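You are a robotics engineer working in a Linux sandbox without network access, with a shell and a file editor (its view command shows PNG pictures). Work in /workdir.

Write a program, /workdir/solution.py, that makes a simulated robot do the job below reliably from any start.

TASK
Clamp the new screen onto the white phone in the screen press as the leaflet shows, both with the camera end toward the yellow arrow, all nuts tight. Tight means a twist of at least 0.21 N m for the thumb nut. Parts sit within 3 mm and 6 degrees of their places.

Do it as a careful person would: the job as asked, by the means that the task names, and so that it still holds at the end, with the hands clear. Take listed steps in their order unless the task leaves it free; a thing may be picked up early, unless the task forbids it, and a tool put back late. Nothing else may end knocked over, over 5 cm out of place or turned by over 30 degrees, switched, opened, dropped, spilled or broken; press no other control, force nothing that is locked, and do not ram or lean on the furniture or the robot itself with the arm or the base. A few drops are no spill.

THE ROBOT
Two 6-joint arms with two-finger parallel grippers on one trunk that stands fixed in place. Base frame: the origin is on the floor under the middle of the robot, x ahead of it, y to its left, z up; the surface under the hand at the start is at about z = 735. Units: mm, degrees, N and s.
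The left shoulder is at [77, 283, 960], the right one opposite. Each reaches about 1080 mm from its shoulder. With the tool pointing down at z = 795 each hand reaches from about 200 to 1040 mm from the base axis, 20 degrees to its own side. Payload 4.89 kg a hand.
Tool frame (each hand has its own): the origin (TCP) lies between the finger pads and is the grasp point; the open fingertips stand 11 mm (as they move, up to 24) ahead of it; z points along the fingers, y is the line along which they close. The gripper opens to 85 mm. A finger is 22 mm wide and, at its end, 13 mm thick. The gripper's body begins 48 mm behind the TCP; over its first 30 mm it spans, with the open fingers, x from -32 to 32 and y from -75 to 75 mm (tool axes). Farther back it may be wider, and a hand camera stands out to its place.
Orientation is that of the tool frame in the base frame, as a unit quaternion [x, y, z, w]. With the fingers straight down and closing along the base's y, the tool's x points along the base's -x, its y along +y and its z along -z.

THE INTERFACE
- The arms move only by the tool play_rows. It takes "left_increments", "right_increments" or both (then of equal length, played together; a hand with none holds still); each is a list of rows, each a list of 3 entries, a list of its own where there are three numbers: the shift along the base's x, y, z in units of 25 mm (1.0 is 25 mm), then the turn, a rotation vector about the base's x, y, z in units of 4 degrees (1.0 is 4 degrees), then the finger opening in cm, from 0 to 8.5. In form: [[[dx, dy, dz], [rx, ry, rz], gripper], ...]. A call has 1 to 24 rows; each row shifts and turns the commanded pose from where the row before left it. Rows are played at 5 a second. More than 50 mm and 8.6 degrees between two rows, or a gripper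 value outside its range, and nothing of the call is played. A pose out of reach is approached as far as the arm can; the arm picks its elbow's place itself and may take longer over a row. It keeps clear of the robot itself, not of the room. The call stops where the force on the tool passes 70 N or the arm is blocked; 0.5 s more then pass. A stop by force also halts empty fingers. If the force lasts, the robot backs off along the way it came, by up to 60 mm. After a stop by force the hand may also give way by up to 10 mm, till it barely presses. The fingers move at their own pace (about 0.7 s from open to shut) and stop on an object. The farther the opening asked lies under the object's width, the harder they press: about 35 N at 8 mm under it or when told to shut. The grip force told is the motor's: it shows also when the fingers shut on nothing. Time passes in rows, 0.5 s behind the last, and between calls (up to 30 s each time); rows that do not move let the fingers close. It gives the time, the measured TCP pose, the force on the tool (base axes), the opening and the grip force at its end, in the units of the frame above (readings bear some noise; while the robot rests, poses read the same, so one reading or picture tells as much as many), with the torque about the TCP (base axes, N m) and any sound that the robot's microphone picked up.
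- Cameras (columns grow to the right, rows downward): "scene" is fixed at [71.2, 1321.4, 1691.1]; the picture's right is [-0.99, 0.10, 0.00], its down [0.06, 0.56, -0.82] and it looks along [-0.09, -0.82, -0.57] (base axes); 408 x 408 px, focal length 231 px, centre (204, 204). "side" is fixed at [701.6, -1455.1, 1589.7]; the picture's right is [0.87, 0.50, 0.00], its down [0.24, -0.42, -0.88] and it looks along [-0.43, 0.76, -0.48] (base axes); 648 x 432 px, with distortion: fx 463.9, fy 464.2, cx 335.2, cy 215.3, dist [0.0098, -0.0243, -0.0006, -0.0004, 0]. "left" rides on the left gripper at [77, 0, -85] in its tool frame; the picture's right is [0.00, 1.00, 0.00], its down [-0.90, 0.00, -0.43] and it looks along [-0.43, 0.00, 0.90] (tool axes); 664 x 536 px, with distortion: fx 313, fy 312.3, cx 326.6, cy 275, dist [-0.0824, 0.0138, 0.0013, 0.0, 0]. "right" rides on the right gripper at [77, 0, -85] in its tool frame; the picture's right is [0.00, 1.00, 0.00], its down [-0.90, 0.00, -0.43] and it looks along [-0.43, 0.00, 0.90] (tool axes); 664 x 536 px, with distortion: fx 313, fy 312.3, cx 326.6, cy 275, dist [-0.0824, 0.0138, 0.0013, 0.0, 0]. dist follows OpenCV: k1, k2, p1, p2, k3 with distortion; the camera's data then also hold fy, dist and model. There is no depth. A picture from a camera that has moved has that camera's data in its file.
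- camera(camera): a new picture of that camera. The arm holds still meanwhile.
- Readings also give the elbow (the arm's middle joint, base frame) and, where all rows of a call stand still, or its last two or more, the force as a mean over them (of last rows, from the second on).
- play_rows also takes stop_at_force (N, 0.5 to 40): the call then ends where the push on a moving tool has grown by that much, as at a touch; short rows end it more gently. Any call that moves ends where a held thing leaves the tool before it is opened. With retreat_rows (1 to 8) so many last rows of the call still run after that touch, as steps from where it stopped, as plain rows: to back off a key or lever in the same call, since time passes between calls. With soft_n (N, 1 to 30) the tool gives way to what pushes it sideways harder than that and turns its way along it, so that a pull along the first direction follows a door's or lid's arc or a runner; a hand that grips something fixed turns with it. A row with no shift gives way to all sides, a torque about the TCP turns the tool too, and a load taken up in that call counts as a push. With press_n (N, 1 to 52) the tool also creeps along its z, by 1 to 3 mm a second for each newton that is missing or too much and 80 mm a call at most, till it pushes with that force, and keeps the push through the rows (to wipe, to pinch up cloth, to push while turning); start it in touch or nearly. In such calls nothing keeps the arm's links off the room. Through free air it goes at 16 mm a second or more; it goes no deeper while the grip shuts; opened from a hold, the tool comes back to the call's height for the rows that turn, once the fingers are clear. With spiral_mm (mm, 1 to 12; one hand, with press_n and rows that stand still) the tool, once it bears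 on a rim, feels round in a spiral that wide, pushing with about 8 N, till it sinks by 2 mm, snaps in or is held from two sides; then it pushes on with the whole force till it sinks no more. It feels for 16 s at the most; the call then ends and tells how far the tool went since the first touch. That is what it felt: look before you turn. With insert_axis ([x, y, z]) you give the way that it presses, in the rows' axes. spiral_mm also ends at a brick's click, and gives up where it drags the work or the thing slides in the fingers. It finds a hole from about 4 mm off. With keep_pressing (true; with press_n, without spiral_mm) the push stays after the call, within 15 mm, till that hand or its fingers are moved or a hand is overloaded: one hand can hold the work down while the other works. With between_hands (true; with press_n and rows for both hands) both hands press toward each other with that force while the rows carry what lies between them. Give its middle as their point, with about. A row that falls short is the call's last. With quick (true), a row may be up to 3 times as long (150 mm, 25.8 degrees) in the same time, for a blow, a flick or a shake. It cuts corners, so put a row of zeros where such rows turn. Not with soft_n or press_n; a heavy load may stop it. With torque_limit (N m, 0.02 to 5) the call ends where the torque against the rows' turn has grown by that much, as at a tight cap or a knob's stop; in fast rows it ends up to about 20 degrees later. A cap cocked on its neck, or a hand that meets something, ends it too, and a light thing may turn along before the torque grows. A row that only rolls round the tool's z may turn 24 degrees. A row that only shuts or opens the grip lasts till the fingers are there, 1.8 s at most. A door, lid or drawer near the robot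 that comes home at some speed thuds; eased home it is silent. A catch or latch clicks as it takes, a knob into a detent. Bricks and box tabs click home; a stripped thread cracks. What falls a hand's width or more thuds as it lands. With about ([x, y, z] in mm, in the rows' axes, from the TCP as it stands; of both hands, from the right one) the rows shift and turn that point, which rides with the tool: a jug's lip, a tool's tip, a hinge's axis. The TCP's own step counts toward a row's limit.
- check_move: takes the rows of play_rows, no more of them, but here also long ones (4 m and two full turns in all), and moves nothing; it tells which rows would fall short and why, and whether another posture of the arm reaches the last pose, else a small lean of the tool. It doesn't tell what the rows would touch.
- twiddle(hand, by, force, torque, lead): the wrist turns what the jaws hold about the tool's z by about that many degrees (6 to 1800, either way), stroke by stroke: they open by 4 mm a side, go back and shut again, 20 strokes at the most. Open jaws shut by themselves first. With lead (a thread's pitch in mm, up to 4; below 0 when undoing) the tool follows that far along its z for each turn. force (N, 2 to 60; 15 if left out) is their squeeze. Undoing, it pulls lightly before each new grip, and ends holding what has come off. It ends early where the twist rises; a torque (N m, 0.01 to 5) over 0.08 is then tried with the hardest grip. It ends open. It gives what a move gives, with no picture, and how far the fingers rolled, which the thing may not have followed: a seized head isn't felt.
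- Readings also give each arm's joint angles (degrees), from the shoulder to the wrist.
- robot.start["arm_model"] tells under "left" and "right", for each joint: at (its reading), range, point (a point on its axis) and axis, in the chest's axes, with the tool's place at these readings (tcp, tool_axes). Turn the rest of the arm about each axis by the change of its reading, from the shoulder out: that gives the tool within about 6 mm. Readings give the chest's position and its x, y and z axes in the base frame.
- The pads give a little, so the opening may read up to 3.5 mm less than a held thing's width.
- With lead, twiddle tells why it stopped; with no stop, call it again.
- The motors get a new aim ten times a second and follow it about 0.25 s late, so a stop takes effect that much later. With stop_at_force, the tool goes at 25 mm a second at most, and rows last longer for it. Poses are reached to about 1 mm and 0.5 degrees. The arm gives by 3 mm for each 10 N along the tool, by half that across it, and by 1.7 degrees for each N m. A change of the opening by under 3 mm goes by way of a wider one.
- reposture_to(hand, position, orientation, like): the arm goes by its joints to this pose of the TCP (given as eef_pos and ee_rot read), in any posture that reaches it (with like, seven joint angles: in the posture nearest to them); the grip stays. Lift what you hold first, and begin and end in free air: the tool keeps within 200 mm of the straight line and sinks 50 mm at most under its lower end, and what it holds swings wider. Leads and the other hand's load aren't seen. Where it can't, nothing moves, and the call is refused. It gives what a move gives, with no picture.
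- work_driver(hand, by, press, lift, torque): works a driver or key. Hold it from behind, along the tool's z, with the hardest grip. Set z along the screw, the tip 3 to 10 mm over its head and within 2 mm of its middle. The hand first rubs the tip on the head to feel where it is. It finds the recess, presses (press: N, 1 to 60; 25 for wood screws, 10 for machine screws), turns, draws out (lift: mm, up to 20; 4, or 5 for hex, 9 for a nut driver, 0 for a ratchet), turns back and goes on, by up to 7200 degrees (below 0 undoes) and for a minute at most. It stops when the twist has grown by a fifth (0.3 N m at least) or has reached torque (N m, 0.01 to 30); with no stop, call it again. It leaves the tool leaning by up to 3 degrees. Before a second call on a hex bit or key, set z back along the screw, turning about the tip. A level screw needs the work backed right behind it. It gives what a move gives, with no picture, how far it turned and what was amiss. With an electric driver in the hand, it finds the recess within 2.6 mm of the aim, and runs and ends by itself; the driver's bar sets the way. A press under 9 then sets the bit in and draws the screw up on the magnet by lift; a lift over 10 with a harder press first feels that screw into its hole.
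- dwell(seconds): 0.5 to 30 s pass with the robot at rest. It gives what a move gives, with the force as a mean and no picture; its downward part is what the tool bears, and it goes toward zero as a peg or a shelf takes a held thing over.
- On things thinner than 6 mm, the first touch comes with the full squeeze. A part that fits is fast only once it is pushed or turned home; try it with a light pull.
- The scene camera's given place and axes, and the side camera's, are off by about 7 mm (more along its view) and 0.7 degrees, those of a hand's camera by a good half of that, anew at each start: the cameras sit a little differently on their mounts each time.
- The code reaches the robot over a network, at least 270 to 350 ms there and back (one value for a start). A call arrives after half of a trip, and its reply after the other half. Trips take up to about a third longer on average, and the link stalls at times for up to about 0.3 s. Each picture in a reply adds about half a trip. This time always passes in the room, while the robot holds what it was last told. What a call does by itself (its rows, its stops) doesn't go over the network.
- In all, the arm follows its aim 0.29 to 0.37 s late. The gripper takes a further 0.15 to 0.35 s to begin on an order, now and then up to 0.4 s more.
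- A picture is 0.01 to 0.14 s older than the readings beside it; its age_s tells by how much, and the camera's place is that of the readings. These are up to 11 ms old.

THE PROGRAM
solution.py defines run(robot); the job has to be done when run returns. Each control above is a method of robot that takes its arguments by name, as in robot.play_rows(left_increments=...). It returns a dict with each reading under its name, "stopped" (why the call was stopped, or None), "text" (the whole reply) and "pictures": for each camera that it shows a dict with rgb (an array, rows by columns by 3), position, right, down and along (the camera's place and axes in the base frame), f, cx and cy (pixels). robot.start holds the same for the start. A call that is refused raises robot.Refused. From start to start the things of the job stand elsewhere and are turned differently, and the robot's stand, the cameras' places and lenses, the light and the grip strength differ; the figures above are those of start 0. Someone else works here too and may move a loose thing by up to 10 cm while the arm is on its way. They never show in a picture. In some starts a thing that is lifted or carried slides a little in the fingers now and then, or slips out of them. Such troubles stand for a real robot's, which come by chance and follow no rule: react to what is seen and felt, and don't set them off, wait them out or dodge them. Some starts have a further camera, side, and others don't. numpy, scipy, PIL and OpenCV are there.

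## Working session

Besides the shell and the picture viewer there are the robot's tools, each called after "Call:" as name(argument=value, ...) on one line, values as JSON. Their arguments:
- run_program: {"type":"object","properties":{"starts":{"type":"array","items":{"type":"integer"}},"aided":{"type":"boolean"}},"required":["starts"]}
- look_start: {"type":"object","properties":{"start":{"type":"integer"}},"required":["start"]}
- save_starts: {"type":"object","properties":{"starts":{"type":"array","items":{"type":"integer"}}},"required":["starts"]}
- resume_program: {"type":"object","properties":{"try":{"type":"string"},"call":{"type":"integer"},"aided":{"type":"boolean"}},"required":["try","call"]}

Start 0 reads:
clock: 0.0
left_eef_pos: [691.5, 361.2, 1051.6]
left_ee_rot: [0.0, 1.0, 0.0, 0.0]
left_contact_force: [-1.4, 0.4, -0.9]
left_torque: [0.0, 0.0, -0.02]
left_grip_width: 85.4
left_gripper_force: 0.1
left_joint angles: [-6.9, 18.4, 0.0, 81.9, 100.3, 90.0, -6.9]
left_elbow: [193.8, 428.7, 1364.7]
right_eef_pos: [636.1, -144.2, 1030.9]
right_ee_rot: [0.0, 1.0, 0.0, 0.0]
right_contact_force: [0.1, -0.1, 0.4]
right_torque: [-0.01, 0.02, -0.01]
right_grip_width: 85.4
right_gripper_force: 0.1
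right_joint angles: [13.5, 19.5, 0.0, 83.4, 102.9, 90.0, 13.5]
right_elbow: [197.9, -379.9, 1361.6]
chest position: [0.1, 0.0, 960.0]
chest axes: [[1.0, 0.0, 0.0], [0.0, 1.0, 0.0], [0.0, 0.0, 1.0]]
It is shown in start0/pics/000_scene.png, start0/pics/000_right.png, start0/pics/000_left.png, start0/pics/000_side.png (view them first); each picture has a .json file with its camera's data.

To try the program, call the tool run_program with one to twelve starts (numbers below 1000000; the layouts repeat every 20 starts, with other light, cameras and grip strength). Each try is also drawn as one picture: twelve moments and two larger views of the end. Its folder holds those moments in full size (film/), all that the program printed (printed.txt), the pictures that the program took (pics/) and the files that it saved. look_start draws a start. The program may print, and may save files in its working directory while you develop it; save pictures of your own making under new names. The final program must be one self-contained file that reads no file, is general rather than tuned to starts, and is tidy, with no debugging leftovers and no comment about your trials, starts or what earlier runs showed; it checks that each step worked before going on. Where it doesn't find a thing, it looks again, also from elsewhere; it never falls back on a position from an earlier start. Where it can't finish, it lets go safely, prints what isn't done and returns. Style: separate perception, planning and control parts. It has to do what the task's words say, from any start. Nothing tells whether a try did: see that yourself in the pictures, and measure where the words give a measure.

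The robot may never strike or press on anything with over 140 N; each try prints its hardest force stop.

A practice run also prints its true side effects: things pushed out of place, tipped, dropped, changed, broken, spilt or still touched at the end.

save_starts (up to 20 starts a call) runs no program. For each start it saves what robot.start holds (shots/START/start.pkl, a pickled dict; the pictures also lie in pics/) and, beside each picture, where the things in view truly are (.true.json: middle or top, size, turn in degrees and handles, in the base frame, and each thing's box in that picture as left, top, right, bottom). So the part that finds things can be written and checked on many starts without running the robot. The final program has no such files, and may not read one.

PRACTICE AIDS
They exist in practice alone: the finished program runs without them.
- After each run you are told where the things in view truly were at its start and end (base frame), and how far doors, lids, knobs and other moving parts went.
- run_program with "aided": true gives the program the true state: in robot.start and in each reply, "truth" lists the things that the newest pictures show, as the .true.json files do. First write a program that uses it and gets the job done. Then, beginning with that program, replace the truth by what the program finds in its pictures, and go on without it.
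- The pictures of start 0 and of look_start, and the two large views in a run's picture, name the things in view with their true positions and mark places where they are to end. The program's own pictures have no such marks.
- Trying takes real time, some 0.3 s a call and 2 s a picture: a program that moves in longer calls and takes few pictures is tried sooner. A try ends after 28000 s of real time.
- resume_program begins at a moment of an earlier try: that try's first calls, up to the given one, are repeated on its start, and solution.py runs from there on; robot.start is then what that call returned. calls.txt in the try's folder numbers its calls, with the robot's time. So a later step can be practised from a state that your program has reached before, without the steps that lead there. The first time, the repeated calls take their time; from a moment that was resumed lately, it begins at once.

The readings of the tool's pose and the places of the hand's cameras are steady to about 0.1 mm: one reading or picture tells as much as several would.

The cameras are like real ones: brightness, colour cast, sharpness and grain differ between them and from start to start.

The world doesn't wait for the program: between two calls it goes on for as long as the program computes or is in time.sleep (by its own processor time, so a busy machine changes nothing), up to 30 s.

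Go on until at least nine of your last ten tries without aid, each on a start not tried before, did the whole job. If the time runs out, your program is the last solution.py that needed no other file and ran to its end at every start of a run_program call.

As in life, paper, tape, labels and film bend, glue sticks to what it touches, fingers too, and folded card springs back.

```bash
cd /workdir; ls -laR . | head -50; cat start0/pics/*.json; nproc; python3 -V; python3 -c "import cv2, scipy, numpy; print(cv2.__version__, scipy.__version__, numpy.__version__)"
```

```text
.:
total 16
drwxr-xr-x  4 agent agent 4096 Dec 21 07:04 .
drwxr-xr-x 22 root  root  4096 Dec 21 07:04 ..
drwxr-xr-x  2 agent agent 4096 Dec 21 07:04 pics
drwxr-xr-x  3 agent agent 4096 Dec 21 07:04 start0

./pics:
total 8
drwxr-xr-x 2 agent agent 4096 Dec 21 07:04 .
drwxr-xr-x 4 agent agent 4096 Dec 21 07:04 ..

./start0:
total 12
drwxr-xr-x 3 agent agent 4096 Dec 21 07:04 .
drwxr-xr-x 4 agent agent 4096 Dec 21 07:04 ..
drwxr-xr-x 2 agent agent 4096 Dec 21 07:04 pics

./start0/pics:
total 1644
drwxr-xr-x 2 agent agent   4096 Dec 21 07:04 .
drwxr-xr-x 3 agent agent   4096 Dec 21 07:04 ..
-rw-r--r-- 1 agent agent    268 Jan  1  1970 000_left.json
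-rw-r--r-- 1 agent agent 466134 Jan  1  1970 000_left.png
-rw-r--r-- 1 agent agent    267 Jan  1  1970 000_right.json
-rw-r--r-- 1 agent agent 481388 Jan  1  1970 000_right.png
-rw-r--r-- 1 agent agent    196 Jan  1  1970 000_scene.json
-rw-r--r-- 1 agent agent 251619 Jan  1  1970 000_scene.png
-rw-r--r-- 1 agent agent    276 Jan  1  1970 000_side.json
-rw-r--r-- 1 agent agent 454095 Jan  1  1970 000_side.png
{"position": [613.9, 361.1, 1135.5], "right": [-0.0005, 1.0, 0.0001], "down": [0.9033, 0.0004, 0.4289], "along": [0.4289, 0.0004, -0.9033], "f": 313.0, "cx": 326.6, "cy": 275.0, "fy": 312.3, "dist": [-0.0824, 0.0138, 0.0013, 0.0, 0], "model": "radial", "age_s": 0.031}{"position": [558.5, -144.9, 1115.1], "right": [-0.0006, 1.0, 0.0005], "down": [0.9033, 0.0003, 0.429], "along": [0.429, 0.0007, -0.9033], "f": 313.0, "cx": 326.6, "cy": 275.0, "fy": 312.3, "dist": [-0.0824, 0.0138, 0.0013, 0.0, 0], "model": "radial", "age_s": 0.027}{"position": [71.2, 1321.4, 1691.1], "right": [-0.9946, 0.1039, 0.0], "down": [0.0588, 0.5632, -0.8242], "along": [-0.0856, -0.8197, -0.5663], "f": 231.4, "cx": 204.0, "cy": 204.0, "age_s": 0.025}{"position": [701.6, -1455.1, 1589.7], "right": [0.8686, 0.4955, 0.0], "down": [0.2376, -0.4164, -0.8776], "along": [-0.4348, 0.7623, -0.4794], "f": 463.9, "cx": 335.2, "cy": 215.3, "fy": 464.2, "dist": [0.0098, -0.0243, -0.0006, -0.0004, 0], "model": "radial", "age_s": 0.03}2
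Python 3.13.15
4.12.0 1.16.1 2.3.5
```

View /workdir/start0/pics/000_scene.png

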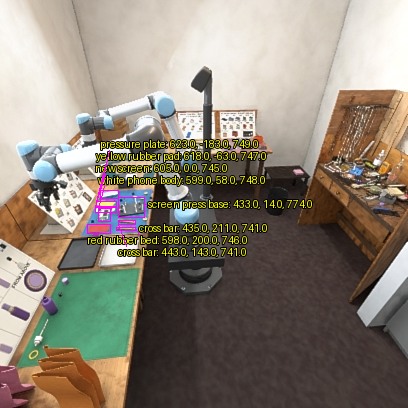

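View /workdir/start0/pics/000_right.png

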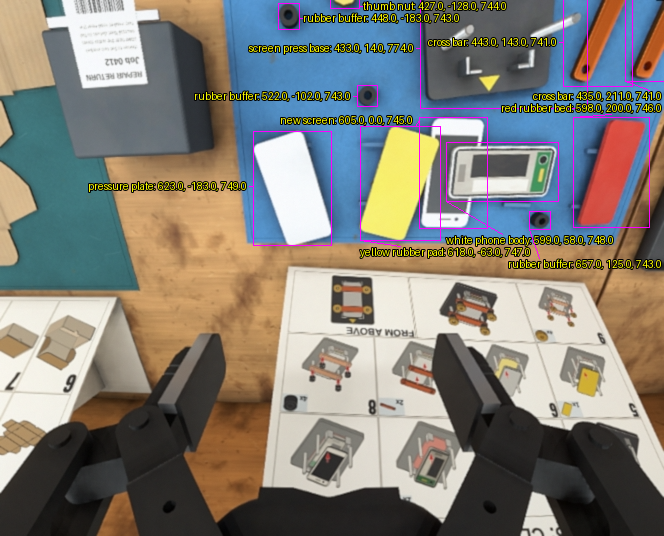

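View /workdir/start0/pics/000_left.png

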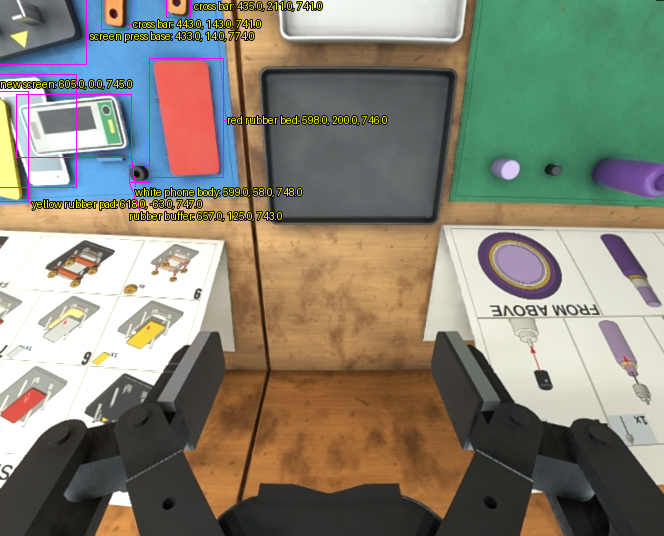

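View /workdir/start0/pics/000_side.png

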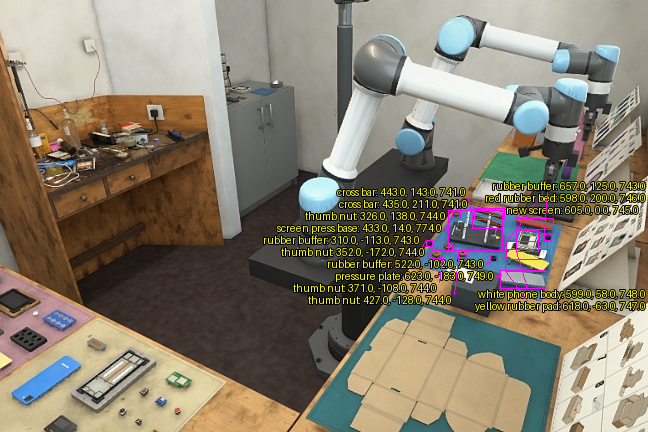

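Call:
save_starts(starts=[0,1,2,3,4,5,6,7,8,9,10,11,12,13,14,15,16,17,18,19])

```text
shots/0: start.pkl, pics/000_scene.true.json, pics/000_right.true.json, pics/000_left.true.json, pics/000_side.true.json
shots/1: start.pkl, pics/000_scene.true.json, pics/000_right.true.json, pics/000_left.true.json, pics/000_side.true.json
shots/2: start.pkl, pics/000_scene.true.json, pics/000_right.true.json, pics/000_left.true.json, pics/000_side.true.json
shots/3: start.pkl, pics/000_scene.true.json, pics/000_right.true.json, pics/000_left.true.json, pics/000_side.true.json
shots/4: start.pkl, pics/000_scene.true.json, pics/000_right.true.json, pics/000_left.true.json, pics/000_side.true.json
shots/5: start.pkl, pics/000_scene.true.json, pics/000_right.true.json, pics/000_left.true.json, pics/000_side.true.json
shots/6: start.pkl, pics/000_scene.true.json, pics/000_right.true.json, pics/000_left.true.json, pics/000_side.true.json
shots/7: start.pkl, pics/000_scene.true.json, pics/000_right.true.json, pics/000_left.true.json, pics/000_side.true.json
shots/8: start.pkl, pics/000_scene.true.json, pics/000_right.true.json, pics/000_left.true.json, pics/000_side.true.json
shots/9: start.pkl, pics/000_scene.true.json, pics/000_right.true.json, pics/000_left.true.json, pics/000_side.true.json
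shots/10: start.pkl, pics/000_scene.true.json, pics/000_right.true.json, pics/000_left.true.json, pics/000_side.true.json
shots/11: start.pkl, pics/000_scene.true.json, pics/000_right.true.json, pics/000_left.true.json, pics/000_side.true.json
shots/12: start.pkl, pics/000_scene.true.json, pics/000_right.true.json, pics/000_left.true.json, pics/000_side.true.json
shots/13: start.pkl, pics/000_scene.true.json, pics/000_right.true.json, pics/000_left.true.json, pics/000_side.true.json
shots/14: start.pkl, pics/000_scene.true.json, pics/000_right.true.json, pics/000_left.true.json, pics/000_side.true.json
shots/15: start.pkl, pics/000_scene.true.json, pics/000_right.true.json, pics/000_left.true.json, pics/000_side.true.json
shots/16: start.pkl, pics/000_scene.true.json, pics/000_right.true.json, pics/000_left.true.json, pics/000_side.true.json
shots/17: start.pkl, pics/000_scene.true.json, pics/000_right.true.json, pics/000_left.true.json, pics/000_side.true.json
shots/18: start.pkl, pics/000_scene.true.json, pics/000_right.true.json, pics/000_left.true.json, pics/000_side.true.json
shots/19: start.pkl, pics/000_scene.true.json, pics/000_right.true.json, pics/000_left.true.json, pics/000_side.true.json
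```

```bash
cd /workdir; ls shots/0 shots/0/pics; cat shots/0/pics/000_side.true.json; echo; cat shots/0/pics/000_right.true.json; echo; python3 -c "
import pickle
s=pickle.load(open('shots/0/start.pkl','rb'))
for k,v in s.items():
    if k=='pictures':
        for c,p in v.items(): print(c,{a:(b if a!='rgb' else b.shape) for a,b in p.items()})
    else: print(k,':',v)
"
```

```text
shots/0:
pics
start.pkl

shots/0/pics:
000_left.json
000_left.png
000_left.true.json
000_right.json
000_right.png
000_right.true.json
000_scene.json
000_scene.png
000_scene.true.json
000_side.json
000_side.png
000_side.true.json
{"time_s": 0.0, "things": [{"name": "screen press base", "centre": [433.0, 14.0, 774.0], "size": [130.0, 170.0, 75.0], "yaw": -82.0, "tilt": 0, "foot_top_z": [737.0, 812.0], "box": [448, 210, 502, 250]}, {"name": "red rubber bed", "centre": [598.0, 200.0, 746.0], "size": [58.0, 124.0, 5.0], "yaw": 90.0, "tilt": 13, "foot_top_z": [737.0, 755.0], "box": [515, 218, 553, 229]}, {"name": "white phone body", "centre": [599.0, 58.0, 748.0], "size": [58.0, 124.0, 6.0], "yaw": 2.0, "tilt": 1, "foot_top_z": [744.0, 753.0], "box": [516, 230, 538, 251]}, {"name": "new screen", "centre": [605.0, 0.0, 745.0], "size": [58.0, 124.0, 2.0], "yaw": -90.0, "tilt": 0, "foot_top_z": [744.0, 746.0], "box": [506, 241, 547, 259]}, {"name": "yellow rubber pad", "centre": [618.0, -63.0, 747.0], "size": [58.0, 124.0, 5.0], "yaw": -104.0, "tilt": 1, "foot_top_z": [743.0, 752.0], "box": [505, 249, 549, 271]}, {"name": "pressure plate", "centre": [623.0, -183.0, 749.0], "size": [58.0, 124.0, 10.0], "yaw": 106.0, "tilt": 0, "foot_top_z": [744.0, 754.0], "box": [500, 270, 545, 288]}, {"name": "cross bar", "centre": [435.0, 211.0, 741.0], "size": [20.0, 114.0, 8.0], "yaw": -99.0, "tilt": 0, "foot_top_z":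 [737.0, 745.0], "box": [474, 208, 504, 219]}, {"name": "cross bar", "centre": [443.0, 143.0, 741.0], "size": [20.0, 114.0, 8.0], "yaw": -102.0, "tilt": 0, "foot_top_z": [737.0, 745.0], "box": [472, 215, 502, 228]}, {"name": "rubber buffer", "centre": [310.0, -113.0, 743.0], "size": [19.0, 19.0, 12.0], "yaw": 109.0, "tilt": 11, "foot_top_z": [734.0, 751.0], "box": [426, 240, 432, 246]}, {"name": "rubber buffer", "centre": [657.0, 125.0, 743.0], "size": [19.0, 19.0, 12.0], "yaw": -123.0, "tilt": 0, "foot_top_z": [737.0, 749.0], "box": [544, 234, 551, 240]}, {"name": "rubber buffer", "centre": [522.0, -102.0, 743.0], "size": [19.0, 19.0, 12.0], "yaw": -63.0, "tilt": 0, "foot_top_z": [737.0, 749.0], "box": [490, 255, 497, 261]}, {"name": "rubber buffer", "centre": [448.0, -183.0, 743.0], "size": [19.0, 19.0, 12.0], "yaw": -50.0, "tilt": 0, "foot_top_z": [737.0, 749.0]}, {"name": "thumb nut", "centre": [326.0, 138.0, 744.0], "size": [28.0, 28.0, 14.0], "yaw": -88.0, "tilt": 0, "foot_top_z": [737.0, 751.0], "box": [452, 211, 460, 217]}, {"name": "thumb nut", "centre": [371.0, -108.0, 744.0], "size": [28.0, 28.0, 14.0], "yaw": -73.0, "tilt": 0, "foot_top_z": [737.0, 751.0], "box": [443, 243, 452, 250]}, {"name": "thumb nut", "centre": [427.0, -128.0, 744.0], "size": [28.0, 28.0, 14.0], "yaw": -59.0, "tilt": 0, "foot_top_z": [737.0, 751.0], "box": [458, 250, 466, 257]}, {"name": "thumb nut", "centre": [352.0, -172.0, 744.0], "size": [28.0, 28.0, 14.0], "yaw": -12.0, "tilt": 0, "foot_top_z": [737.0, 751.0], "box": [431, 250, 441, 258]}]}
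{"time_s": 0.0, "things": [{"name": "screen press base", "centre": [433.0, 14.0, 774.0], "size": [130.0, 170.0, 75.0], "yaw": -82.0, "tilt": 0, "foot_top_z": [737.0, 812.0], "box": [420, -14, 587, 108]}, {"name": "red rubber bed", "centre": [598.0, 200.0, 746.0], "size": [58.0, 124.0, 5.0], "yaw": 90.0, "tilt": 13, "foot_top_z": [737.0, 755.0], "box": [573, 117, 649, 227]}, {"name": "white phone body", "centre": [599.0, 58.0, 748.0], "size": [58.0, 124.0, 6.0], "yaw": 2.0, "tilt": 1, "foot_top_z": [744.0, 753.0], "box": [446, 142, 558, 201]}, {"name": "new screen", "centre": [605.0, 0.0, 745.0], "size": [58.0, 124.0, 2.0], "yaw": -90.0, "tilt": 0, "foot_top_z": [744.0, 746.0], "box": [419, 117, 487, 228]}, {"name": "yellow rubber pad", "centre": [618.0, -63.0, 747.0], "size": [58.0, 124.0, 5.0], "yaw": -104.0, "tilt": 1, "foot_top_z": [743.0, 752.0], "box": [360, 126, 440, 240]}, {"name": "pressure plate", "centre": [623.0, -183.0, 749.0], "size": [58.0, 124.0, 10.0], "yaw": 106.0, "tilt": 0, "foot_top_z": [744.0, 754.0], "box": [253, 131, 331, 245]}, {"name": "cross bar", "centre": [435.0, 211.0, 741.0], "size": [20.0, 114.0, 8.0], "yaw": -99.0, "tilt": 0, "foot_top_z": [737.0, 745.0], "box": [625, -2, 673, 81]}, {"name": "cross bar", "centre": [443.0, 143.0, 741.0], "size": [20.0, 114.0, 8.0], "yaw": -102.0, "tilt": 0, "foot_top_z": [737.0, 745.0], "box": [563, -6, 632, 86]}, {"name": "rubber buffer", "centre": [310.0, -113.0, 743.0], "size": [19.0, 19.0, 12.0], "yaw": 109.0, "tilt": 11, "foot_top_z": [734.0, 751.0]}, {"name": "rubber buffer", "centre": [657.0, 125.0, 743.0], "size": [19.0, 19.0, 12.0], "yaw": -123.0, "tilt": 0, "foot_top_z": [737.0, 749.0], "box": [529, 211, 550, 229]}, {"name": "rubber buffer", "centre": [522.0, -102.0, 743.0], "size": [19.0, 19.0, 12.0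], "yaw": -63.0, "tilt": 0, "foot_top_z": [737.0, 749.0], "box": [357, 85, 377, 106]}, {"name": "rubber buffer", "centre": [448.0, -183.0, 743.0], "size": [19.0, 19.0, 12.0], "yaw": -50.0, "tilt": 0, "foot_top_z": [737.0, 749.0], "box": [278, 3, 299, 29]}, {"name": "thumb nut", "centre": [326.0, 138.0, 744.0], "size": [28.0, 28.0, 14.0], "yaw": -88.0, "tilt": 0, "foot_top_z": [737.0, 751.0]}, {"name": "thumb nut", "centre": [371.0, -108.0, 744.0], "size": [28.0, 28.0, 14.0], "yaw": -73.0, "tilt": 0, "foot_top_z": [737.0, 751.0]}, {"name": "thumb nut", "centre": [427.0, -128.0, 744.0], "size": [28.0, 28.0, 14.0], "yaw": -59.0, "tilt": 0, "foot_top_z": [737.0, 751.0], "box": [330, -16, 359, 8]}, {"name": "thumb nut", "centre": [352.0, -172.0, 744.0], "size": [28.0, 28.0, 14.0], "yaw": -12.0, "tilt": 0, "foot_top_z": [737.0, 751.0]}]}
stopped : None
text : clock: 0.0
left_eef_pos: [691.5, 361.2, 1051.6]
left_ee_rot: [0.0, 1.0, 0.0, 0.0]
left_contact_force: [-1.4, 0.4, -0.9]
left_torque: [0.0, 0.0, -0.02]
left_grip_width: 85.4
left_gripper_force: 0.1
left_joint angles: [-6.9, 18.4, 0.0, 81.9, 100.3, 90.0, -6.9]
left_elbow: [193.8, 428.7, 1364.7]
right_eef_pos: [636.1, -144.2, 1030.9]
right_ee_rot: [0.0, 1.0, 0.0, 0.0]
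right_contact_force: [0.1, -0.1, 0.4]
right_torque: [-0.01, 0.02, -0.01]
right_grip_width: 85.4
right_gripper_force: 0.1
right_joint angles: [13.5, 19.5, 0.0, 83.4, 102.9, 90.0, 13.5]
right_elbow: [197.9, -379.9, 1361.6]
chest position: [0.1, 0.0, 960.0]
chest axes: [[1.0, 0.0, 0.0], [0.0, 1.0, 0.0], [0.0, 0.0, 1.0]]
clock : 0.0
left_eef_pos : [691.5, 361.2, 1051.6]
left_ee_rot : [0.0, 1.0, 0.0, 0.0]
left_contact_force : [-1.4, 0.4, -0.9]
left_torque : [0.0, 0.0, -0.02]
left_grip_width : 85.4
left_gripper_force : 0.1
left_joint angles : [-6.9, 18.4, 0.0, 81.9, 100.3, 90.0, -6.9]
left_elbow : [193.8, 428.7, 1364.7]
right_eef_pos : [636.1, -144.2, 1030.9]
right_ee_rot : [0.0, 1.0, 0.0, 0.0]
right_contact_force : [0.1, -0.1, 0.4]
right_torque : [-0.01, 0.02, -0.01]
right_grip_width : 85.4
right_gripper_force : 0.1
right_joint angles : [13.5, 19.5, 0.0, 83.4, 102.9, 90.0, 13.5]
right_elbow : [197.9, -379.9, 1361.6]
chest position : [0.1, 0.0, 960.0]
chest axes : [[1.0, 0.0, 0.0], [0.0, 1.0, 0.0], [0.0, 0.0, 1.0]]
scene {'position': array([  71.2, 1321.4, 1691.1]), 'right': array([-0.9946,  0.1039,  0.    ]), 'down': array([ 0.0588,  0.5632, -0.8242]), 'along': array([-0.0856, -0.8197, -0.5663]), 'f': 231.4, 'cx': 204.0, 'cy': 204.0, 'age_s': 0.025, 'rgb': (408, 408, 3)}
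right {'position': array([ 558.5, -144.9, 1115.1]), 'right': array([-6.e-04,  1.e+00,  5.e-04]), 'down': array([9.033e-01, 3.000e-04, 4.290e-01]), 'along': array([ 4.290e-01,  7.000e-04, -9.033e-01]), 'f': 313.0, 'cx': 326.6, 'cy': 275.0, 'fy': 312.3, 'dist': array([-0.0824,  0.0138,  0.0013,  0.    ,  0.    ]), 'model': 'radial', 'age_s': 0.027, 'rgb': (536, 664, 3)}
left {'position': array([ 613.9,  361.1, 1135.5]), 'right': array([-5.e-04,  1.e+00,  1.e-04]), 'down': array([9.033e-01, 4.000e-04, 4.289e-01]), 'along': array([ 4.289e-01,  4.000e-04, -9.033e-01]), 'f': 313.0, 'cx': 326.6, 'cy': 275.0, 'fy': 312.3, 'dist': array([-0.0824,  0.0138,  0.0013,  0.    ,  0.    ]), 'model': 'radial', 'age_s': 0.031, 'rgb': (536, 664, 3)}
side {'position': array([  701.6, -1455.1,  1589.7]), 'right': array([0.8686, 0.4955, 0.    ]), 'down': array([ 0.2376, -0.4164, -0.8776]), 'along': array([-0.4348,  0.7623, -0.4794]), 'f': 463.9, 'cx': 335.2, 'cy': 215.3, 'fy': 464.2, 'dist': array([ 0.0098, -0.0243, -0.0006, -0.0004,  0.    ]), 'model': 'radial', 'age_s': 0.03, 'rgb': (432, 648, 3)}
arm_model : {'left': {'at': [-6.9, 18.39, 0.0, 81.86, 100.25, 89.98, -6.9], 'range': [[-170.0, 170.0], [-95.0, 112.0], [0.0, 0.0], [2.0, 164.0], [-66.0, 273.0], [-170.0, 170.0], [-175.0, 175.0]], 'point': [[60.0, 420.0, 0.0], [76.6, 283.0, 0.0], [76.6, 283.0, 0.0], [193.9, 429.2, 403.3], [576.9, 475.5, 333.6], [592.1, 349.4, 333.6], [691.4, 361.4, 233.6]], 'axis': [[0.0, 0.0, -1.0], [-0.1201, 0.9928, 0.0], [0.0, 0.0, 0.0], [-0.1201, 0.9928, 0.0], [0.1201, -0.9928, 0.0], [0.9928, 0.1201, 0.0001], [-0.0001, 0.0003, 1.0]], 'slides': [False, False, False, False, False, False, False], 'tcp': [691.5, 361.3, 91.5], 'tool_axes': [[-1.0, 0.0, -0.0001], [0.0, 1.0, -0.0003], [0.0001, -0.0003, -1.0]]}, 'right':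 {'at': [13.46, 19.55, 0.0, 83.35, 102.9, 90.0, 13.46], 'range': [[-170.0, 170.0], [-95.0, 112.0], [0.0, 0.0], [2.0, 164.0], [-66.0, 273.0], [-170.0, 170.0], [-175.0, 175.0]], 'point': [[60.0, -420.0, 0.0], [27.9, -285.8, 0.0], [27.9, -285.8, 0.0], [196.7, -380.1, 400.5], [568.3, -291.1, 313.0], [538.7, -167.6, 313.0], [636.0, -144.3, 213.0]], 'axis': [[0.0, 0.0, 1.0], [-0.2328, 0.9725, 0.0], [0.0, 0.0, 0.0], [-0.2328, 0.9725, 0.0], [0.2328, -0.9725, 0.0], [-0.9725, -0.2328, 0.0], [0.0, 0.0, -1.0]], 'slides': [False, False, False, False, False, False, False], 'tcp': [636.0, -144.3, 70.9], 'tool_axes': [[-1.0, 0.0, 0.0], [0.0, 1.0, 0.0], [0.0, 0.0, -1.0]]}}
```

```bash
cd /workdir; mkdir -p dev; cat > dev/sheet.py <<'E'
import pickle,numpy as np,cv2,json,glob
for part in range(4):
    ims=[]
    for s in range(part*5,part*5+5):
        d=pickle.load(open(f'shots/{s}/start.pkl','rb'))
        row=[]
        for c in ['right','left']:
            im=d['pictures'][c]['rgb'][:,:,::-1].copy()
            im=cv2.resize(im,(664,536))
            im=im[:400]
            cv2.putText(im,f'{s} {c}',(5,20),0,0.7,(0,0,255),2)
            row.append(im)
        ims.append(np.hstack(row))
    cv2.imwrite(f'dev/sheet{part}.png',np.vstack(ims))
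for s in range(20):
    d=pickle.load(open(f'shots/{s}/start.pkl','rb'))
    print('---',s,list(d['pictures']),d['left_eef_pos'],d['right_eef_pos'],d['chest position'],d['pictures']['right']['rgb'].shape,d['pictures']['right']['f'], d['pictures']['left']['f'])
    T={}
    for f in glob.glob(f'shots/{s}/pics/*.true.json'):
        for t in json.load(open(f))['things']:
            T[(t['name'],tuple(t['centre']))]=t
    for k in sorted(T): 
        t=T[k]; print('  ',t['name'],t['centre'],t['size'],t['yaw'],t['tilt'],t['foot_top_z'])
E
python3 dev/sheet.py > dev/starts.txt; head -70 dev/starts.txt; grep -- '---' dev/starts.txt; grep -c . dev/starts.txt
```

```text
--- 0 ['scene', 'right', 'left', 'side'] [691.5, 361.2, 1051.6] [636.1, -144.2, 1030.9] [0.1, 0.0, 960.0] (536, 664, 3) 313.0 313.0
   cross bar [435.0, 211.0, 741.0] [20.0, 114.0, 8.0] -99.0 0 [737.0, 745.0]
   cross bar [443.0, 143.0, 741.0] [20.0, 114.0, 8.0] -102.0 0 [737.0, 745.0]
   new screen [605.0, 0.0, 745.0] [58.0, 124.0, 2.0] -90.0 0 [744.0, 746.0]
   pressure plate [623.0, -183.0, 749.0] [58.0, 124.0, 10.0] 106.0 0 [744.0, 754.0]
   red rubber bed [598.0, 200.0, 746.0] [58.0, 124.0, 5.0] 90.0 13 [737.0, 755.0]
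   rubber buffer [310.0, -113.0, 743.0] [19.0, 19.0, 12.0] 109.0 11 [734.0, 751.0]
   rubber buffer [448.0, -183.0, 743.0] [19.0, 19.0, 12.0] -50.0 0 [737.0, 749.0]
   rubber buffer [522.0, -102.0, 743.0] [19.0, 19.0, 12.0] -63.0 0 [737.0, 749.0]
   rubber buffer [657.0, 125.0, 743.0] [19.0, 19.0, 12.0] -123.0 0 [737.0, 749.0]
   screen press base [433.0, 14.0, 774.0] [130.0, 170.0, 75.0] -82.0 0 [737.0, 812.0]
   thumb nut [326.0, 138.0, 744.0] [28.0, 28.0, 14.0] -88.0 0 [737.0, 751.0]
   thumb nut [352.0, -172.0, 744.0] [28.0, 28.0, 14.0] -12.0 0 [737.0, 751.0]
   thumb nut [371.0, -108.0, 744.0] [28.0, 28.0, 14.0] -73.0 0 [737.0, 751.0]
   thumb nut [427.0, -128.0, 744.0] [28.0, 28.0, 14.0] -59.0 0 [737.0, 751.0]
   white phone body [599.0, 58.0, 748.0] [58.0, 124.0, 6.0] 2.0 1 [744.0, 753.0]
   yellow rubber pad [618.0, -63.0, 747.0] [58.0, 124.0, 5.0] -104.0 1 [743.0, 752.0]
--- 1 ['scene', 'right', 'left', 'side'] [599.6, 56.8, 999.7] [499.1, -420.7, 1030.2] [-0.1, 0.1, 960.0] (536, 664, 3) 313.0 313.0
   address label [473.0, -435.0, 810.0] [62.0, 80.0, 0.0] -90.0 0 [810.0, 811.0]
   cross bar [435.0, 56.0, 741.0] [20.0, 114.0, 8.0] -93.0 0 [737.0, 745.0]
   cross bar [435.0, 118.0, 741.0] [20.0, 114.0, 8.0] -89.0 0 [737.0, 745.0]
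   new screen [605.0, -100.0, 745.0] [58.0, 124.0, 2.0] -92.0 0 [744.0, 746.0]
   pressure plate [581.0, -255.0, 748.0] [58.0, 124.0, 10.0] -90.0 12 [737.0, 759.0]
   red rubber bed [647.0, 117.0, 743.0] [58.0, 124.0, 5.0] 76.0 8 [737.0, 750.0]
   rubber buffer [350.0, 119.0, 743.0] [19.0, 19.0, 12.0] -108.0 0 [737.0, 749.0]
   rubber buffer [469.0, -241.0, 743.0] [19.0, 19.0, 12.0] -39.0 0 [737.0, 749.0]
   rubber buffer [522.0, 23.0, 743.0] [19.0, 19.0, 12.0] 38.0 0 [737.0, 749.0]
   screen press base [420.0, -110.0, 774.0] [130.0, 170.0, 75.0] -90.0 0 [737.0, 812.0]
   thumb nut [352.0, -294.0, 744.0] [28.0, 28.0, 14.0] -100.0 0 [737.0, 751.0]
   thumb nut [402.0, -267.0, 744.0] [28.0, 28.0, 14.0] 18.0 0 [737.0, 751.0]
   thumb nut [418.0, -354.0, 743.0] [28.0, 28.0, 14.0] 52.0 10 [733.0, 754.0]
   thumb nut [624.0, -324.0, 744.0] [28.0, 28.0, 14.0] -69.0 0 [737.0, 751.0]
   white phone body [637.0, -3.0, 747.0] [58.0, 124.0, 6.0] -94.0 0 [744.0, 750.0]
   yellow rubber pad [597.0, -138.0, 747.0] [58.0, 124.0, 5.0] -83.0 12 [736.0, 757.0]
--- 2 ['scene', 'right', 'left', 'side'] [577.7, 220.2, 1033.4] [703.4, -270.9, 994.4] [-0.1, 0.0, 960.0] (536, 664, 3) 313.0 313.0
   cross bar [294.0, 194.0, 741.0] [20.0, 114.0, 8.0] 81.0 0 [737.0, 745.0]
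   cross bar [415.0, 225.0, 741.0] [20.0, 114.0, 8.0] 177.0 0 [737.0, 745.0]
   new screen [506.0, 12.0, 745.0] [58.0, 124.0, 2.0] -93.0 0 [744.0, 746.0]
   pressure plate [466.0, -205.0, 748.0] [58.0, 124.0, 10.0] -88.0 12 [737.0, 758.0]
   red rubber bed [458.0, 182.0, 747.0] [58.0, 124.0, 5.0] 89.0 1 [743.0, 751.0]
   rubber buffer [274.0, 77.0, 743.0] [19.0, 19.0, 12.0] -141.0 0 [737.0, 749.0]
   rubber buffer [294.0, 122.0, 743.0] [19.0, 19.0, 12.0] -117.0 0 [737.0, 749.0]
   rubber buffer [340.0, -201.0, 743.0] [19.0, 19.0, 12.0] -159.0 0 [737.0, 749.0]
   rubber buffer [359.0, 129.0, 743.0] [19.0, 19.0, 12.0] -150.0 0 [737.0, 749.0]
   screen press base [316.0, -23.0, 774.0] [130.0, 170.0, 75.0] -88.0 0 [737.0, 812.0]
   thumb nut [225.0, -143.0, 744.0] [28.0, 28.0, 14.0] -32.0 0 [737.0, 751.0]
   thumb nut [283.0, -150.0, 744.0] [28.0, 28.0, 14.0] -135.0 0 [737.0, 751.0]
   thumb nut [285.0, -204.0, 744.0] [28.0, 28.0, 14.0] -138.0 0 [737.0, 751.0]
   thumb nut [558.0, -72.0, 744.0] [28.0, 28.0, 14.0] -131.0 0 [737.0, 751.0]
   white phone body [583.0, 167.0, 740.0] [58.0, 124.0, 6.0] -2.0 0 [737.0, 743.0]
   yellow rubber pad [469.0, -71.0, 747.0] [58.0, 124.0, 5.0] 158.0 1 [743.0, 751.0]
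--- 3 ['scene', 'right', 'left', 'side'] [583.7, 207.4, 1054.8] [584.0, -321.9, 1001.0] [0.1, 0.1, 960.2] (536, 664, 3) 313.0 313.0
   address label [423.0, -335.0, 810.0] [62.0, 80.0, 0.0] -90.0 0 [810.0, 811.0]
   cross bar [323.0, 243.0, 741.0] [20.0, 114.0, 8.0] 45.0 0 [737.0, 745.0]
   cross bar [375.0, 163.0, 741.0] [20.0, 114.0, 8.0] -90.0 0 [737.0, 745.0]
   new screen [555.0, 0.0, 745.0] [58.0, 124.0, 2.0] -90.0 0 [744.0, 746.0]
   pressure plate [617.0, -241.0, 745.0] [58.0, 124.0, 10.0] 4.0 6 [735.0, 755.0]
   red rubber bed [469.0, 204.0, 744.0] [58.0, 124.0, 5.0] 155.0 4 [737.0, 751.0]
   rubber buffer [367.0, 125.0, 743.0] [19.0, 19.0, 12.0] -111.0 0 [737.0, 749.0]
   rubber buffer [509.0, 57.0, 743.0] [19.0, 19.0, 12.0] -73.0 0 [737.0, 749.0]
   rubber buffer [515.0, -154.0, 743.0] [19.0, 19.0, 12.0] 54.0 0 [737.0, 749.0]
   screen press base [382.0, 18.0, 774.0] [130.0, 170.0, 75.0] -93.0 0 [737.0, 812.0]
   thumb nut [310.0, -204.0, 744.0] [28.0, 28.0, 14.0] -124.0 0 [737.0, 751.0]
   thumb nut [367.0, -165.0, 744.0] [28.0, 28.0, 14.0] 30.0 0 [737.0, 751.0]
   thumb nut [388.0, -92.0, 744.0] [28.0, 28.0, 14.0] 83.0 0 [737.0, 751.0]
   thumb nut [427.0, -237.0, 744.0] [28.0, 28.0, 14.0] 45.0 0 [737.0, 751.0]
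   white phone body [607.0, 87.0, 745.0] [58.0, 124.0, 6.0] 90.0 7 [735.0, 756.0]
   yellow rubber pad [589.0, -78.0, 746.0] [58.0, 124.0, 5.0] -78.0 0 [744.0, 749.0]
--- 4 ['scene', 'right', 'left', 'side'] [650.4, 200.1, 1023.4] [591.1, -274.2, 1067.1] [-0.0, 0.0, 960.1] (536, 664, 3) 313.0 313.0
   address label [423.0, -385.0, 810.0] [62.0, 80.0, 0.0] -90.0 0 [810.0, 811.0]
--- 0 ['scene', 'right', 'left', 'side'] [691.5, 361.2, 1051.6] [636.1, -144.2, 1030.9] [0.1, 0.0, 960.0] (536, 664, 3) 313.0 313.0
--- 1 ['scene', 'right', 'left', 'side'] [599.6, 56.8, 999.7] [499.1, -420.7, 1030.2] [-0.1, 0.1, 960.0] (536, 664, 3) 313.0 313.0
--- 2 ['scene', 'right', 'left', 'side'] [577.7, 220.2, 1033.4] [703.4, -270.9, 994.4] [-0.1, 0.0, 960.0] (536, 664, 3) 313.0 313.0
--- 3 ['scene', 'right', 'left', 'side'] [583.7, 207.4, 1054.8] [584.0, -321.9, 1001.0] [0.1, 0.1, 960.2] (536, 664, 3) 313.0 313.0
--- 4 ['scene', 'right', 'left', 'side'] [650.4, 200.1, 1023.4] [591.1, -274.2, 1067.1] [-0.0, 0.0, 960.1] (536, 664, 3) 313.0 313.0
--- 5 ['scene', 'right', 'left', 'side'] [549.8, 109.2, 1016.3] [570.8, -362.8, 1083.7] [-0.1, -0.2, 960.0] (536, 664, 3) 313.0 313.0
--- 6 ['scene', 'right', 'left', 'side'] [546.7, 123.7, 1087.6] [580.5, -407.8, 1026.5] [-0.1, -0.0, 959.9] (536, 664, 3) 313.0 313.0
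--- 7 ['scene', 'right', 'left', 'side'] [544.5, 133.4, 998.8] [684.9, -351.3, 1055.6] [0.1, 0.0, 959.8] (536, 664, 3) 313.0 313.0
--- 8 ['scene', 'right', 'left', 'side'] [533.8, 170.3, 1071.9] [615.8, -206.3, 1081.5] [-0.0, 0.1, 960.2] (536, 664, 3) 313.0 313.0
--- 9 ['scene', 'right', 'left', 'side'] [600.0, 280.9, 1062.8] [531.1, -179.3, 1003.8] [0.0, 0.0, 960.0] (536, 664, 3) 313.0 313.0
--- 10 ['scene', 'right', 'left', 'side'] [653.4, 346.7, 1075.6] [584.2, -196.7, 1077.7] [-0.1, 0.1, 960.1] (536, 664, 3) 313.0 313.0
--- 11 ['scene', 'right', 'left', 'side'] [592.5, 324.1, 1022.9] [702.3, -270.5, 1012.0] [0.3, -0.0, 960.0] (536, 664, 3) 313.0 313.0
--- 12 ['scene', 'right', 'left', 'side'] [589.7, 183.8, 1095.7] [598.7, -315.3, 1070.1] [-0.0, -0.0, 960.0] (536, 664, 3) 313.0 313.0
--- 13 ['scene', 'right', 'left', 'side'] [522.9, 202.0, 1046.1] [666.2, -361.7, 1093.6] [-0.1, -0.1, 960.0] (536, 664, 3) 313.0 313.0
--- 14 ['scene', 'right', 'left', 'side'] [490.2, 271.8, 1078.0] [610.4, -174.2, 1008.8] [-0.0, -0.1, 960.1] (536, 664, 3) 313.0 313.0
--- 15 ['scene', 'right', 'left', 'side'] [618.7, 235.8, 1096.8] [649.7, -374.8, 990.5] [-0.1, -0.1, 960.1] (536, 664, 3) 313.0 313.0
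--- 16 ['scene', 'right', 'left', 'side'] [577.3, 158.3, 1090.0] [694.0, -336.9, 1040.7] [-0.1, 0.1, 960.0] (536, 664, 3) 313.0 313.0
--- 17 ['scene', 'right', 'left', 'side'] [687.8, 282.2, 1021.2] [620.2, -221.2, 1062.3] [0.1, -0.0, 960.0] (536, 664, 3) 313.0 313.0
--- 18 ['scene', 'right', 'left', 'side'] [611.1, 294.1, 1058.3] [601.4, -186.3, 1081.3] [0.0, -0.0, 960.3] (536, 664, 3) 313.0 313.0
--- 19 ['scene', 'right', 'left', 'side'] [517.8, 214.5, 1067.9] [567.6, -277.7, 995.2] [-0.1, -0.1, 959.9] (536, 664, 3) 313.0 313.0
340
```

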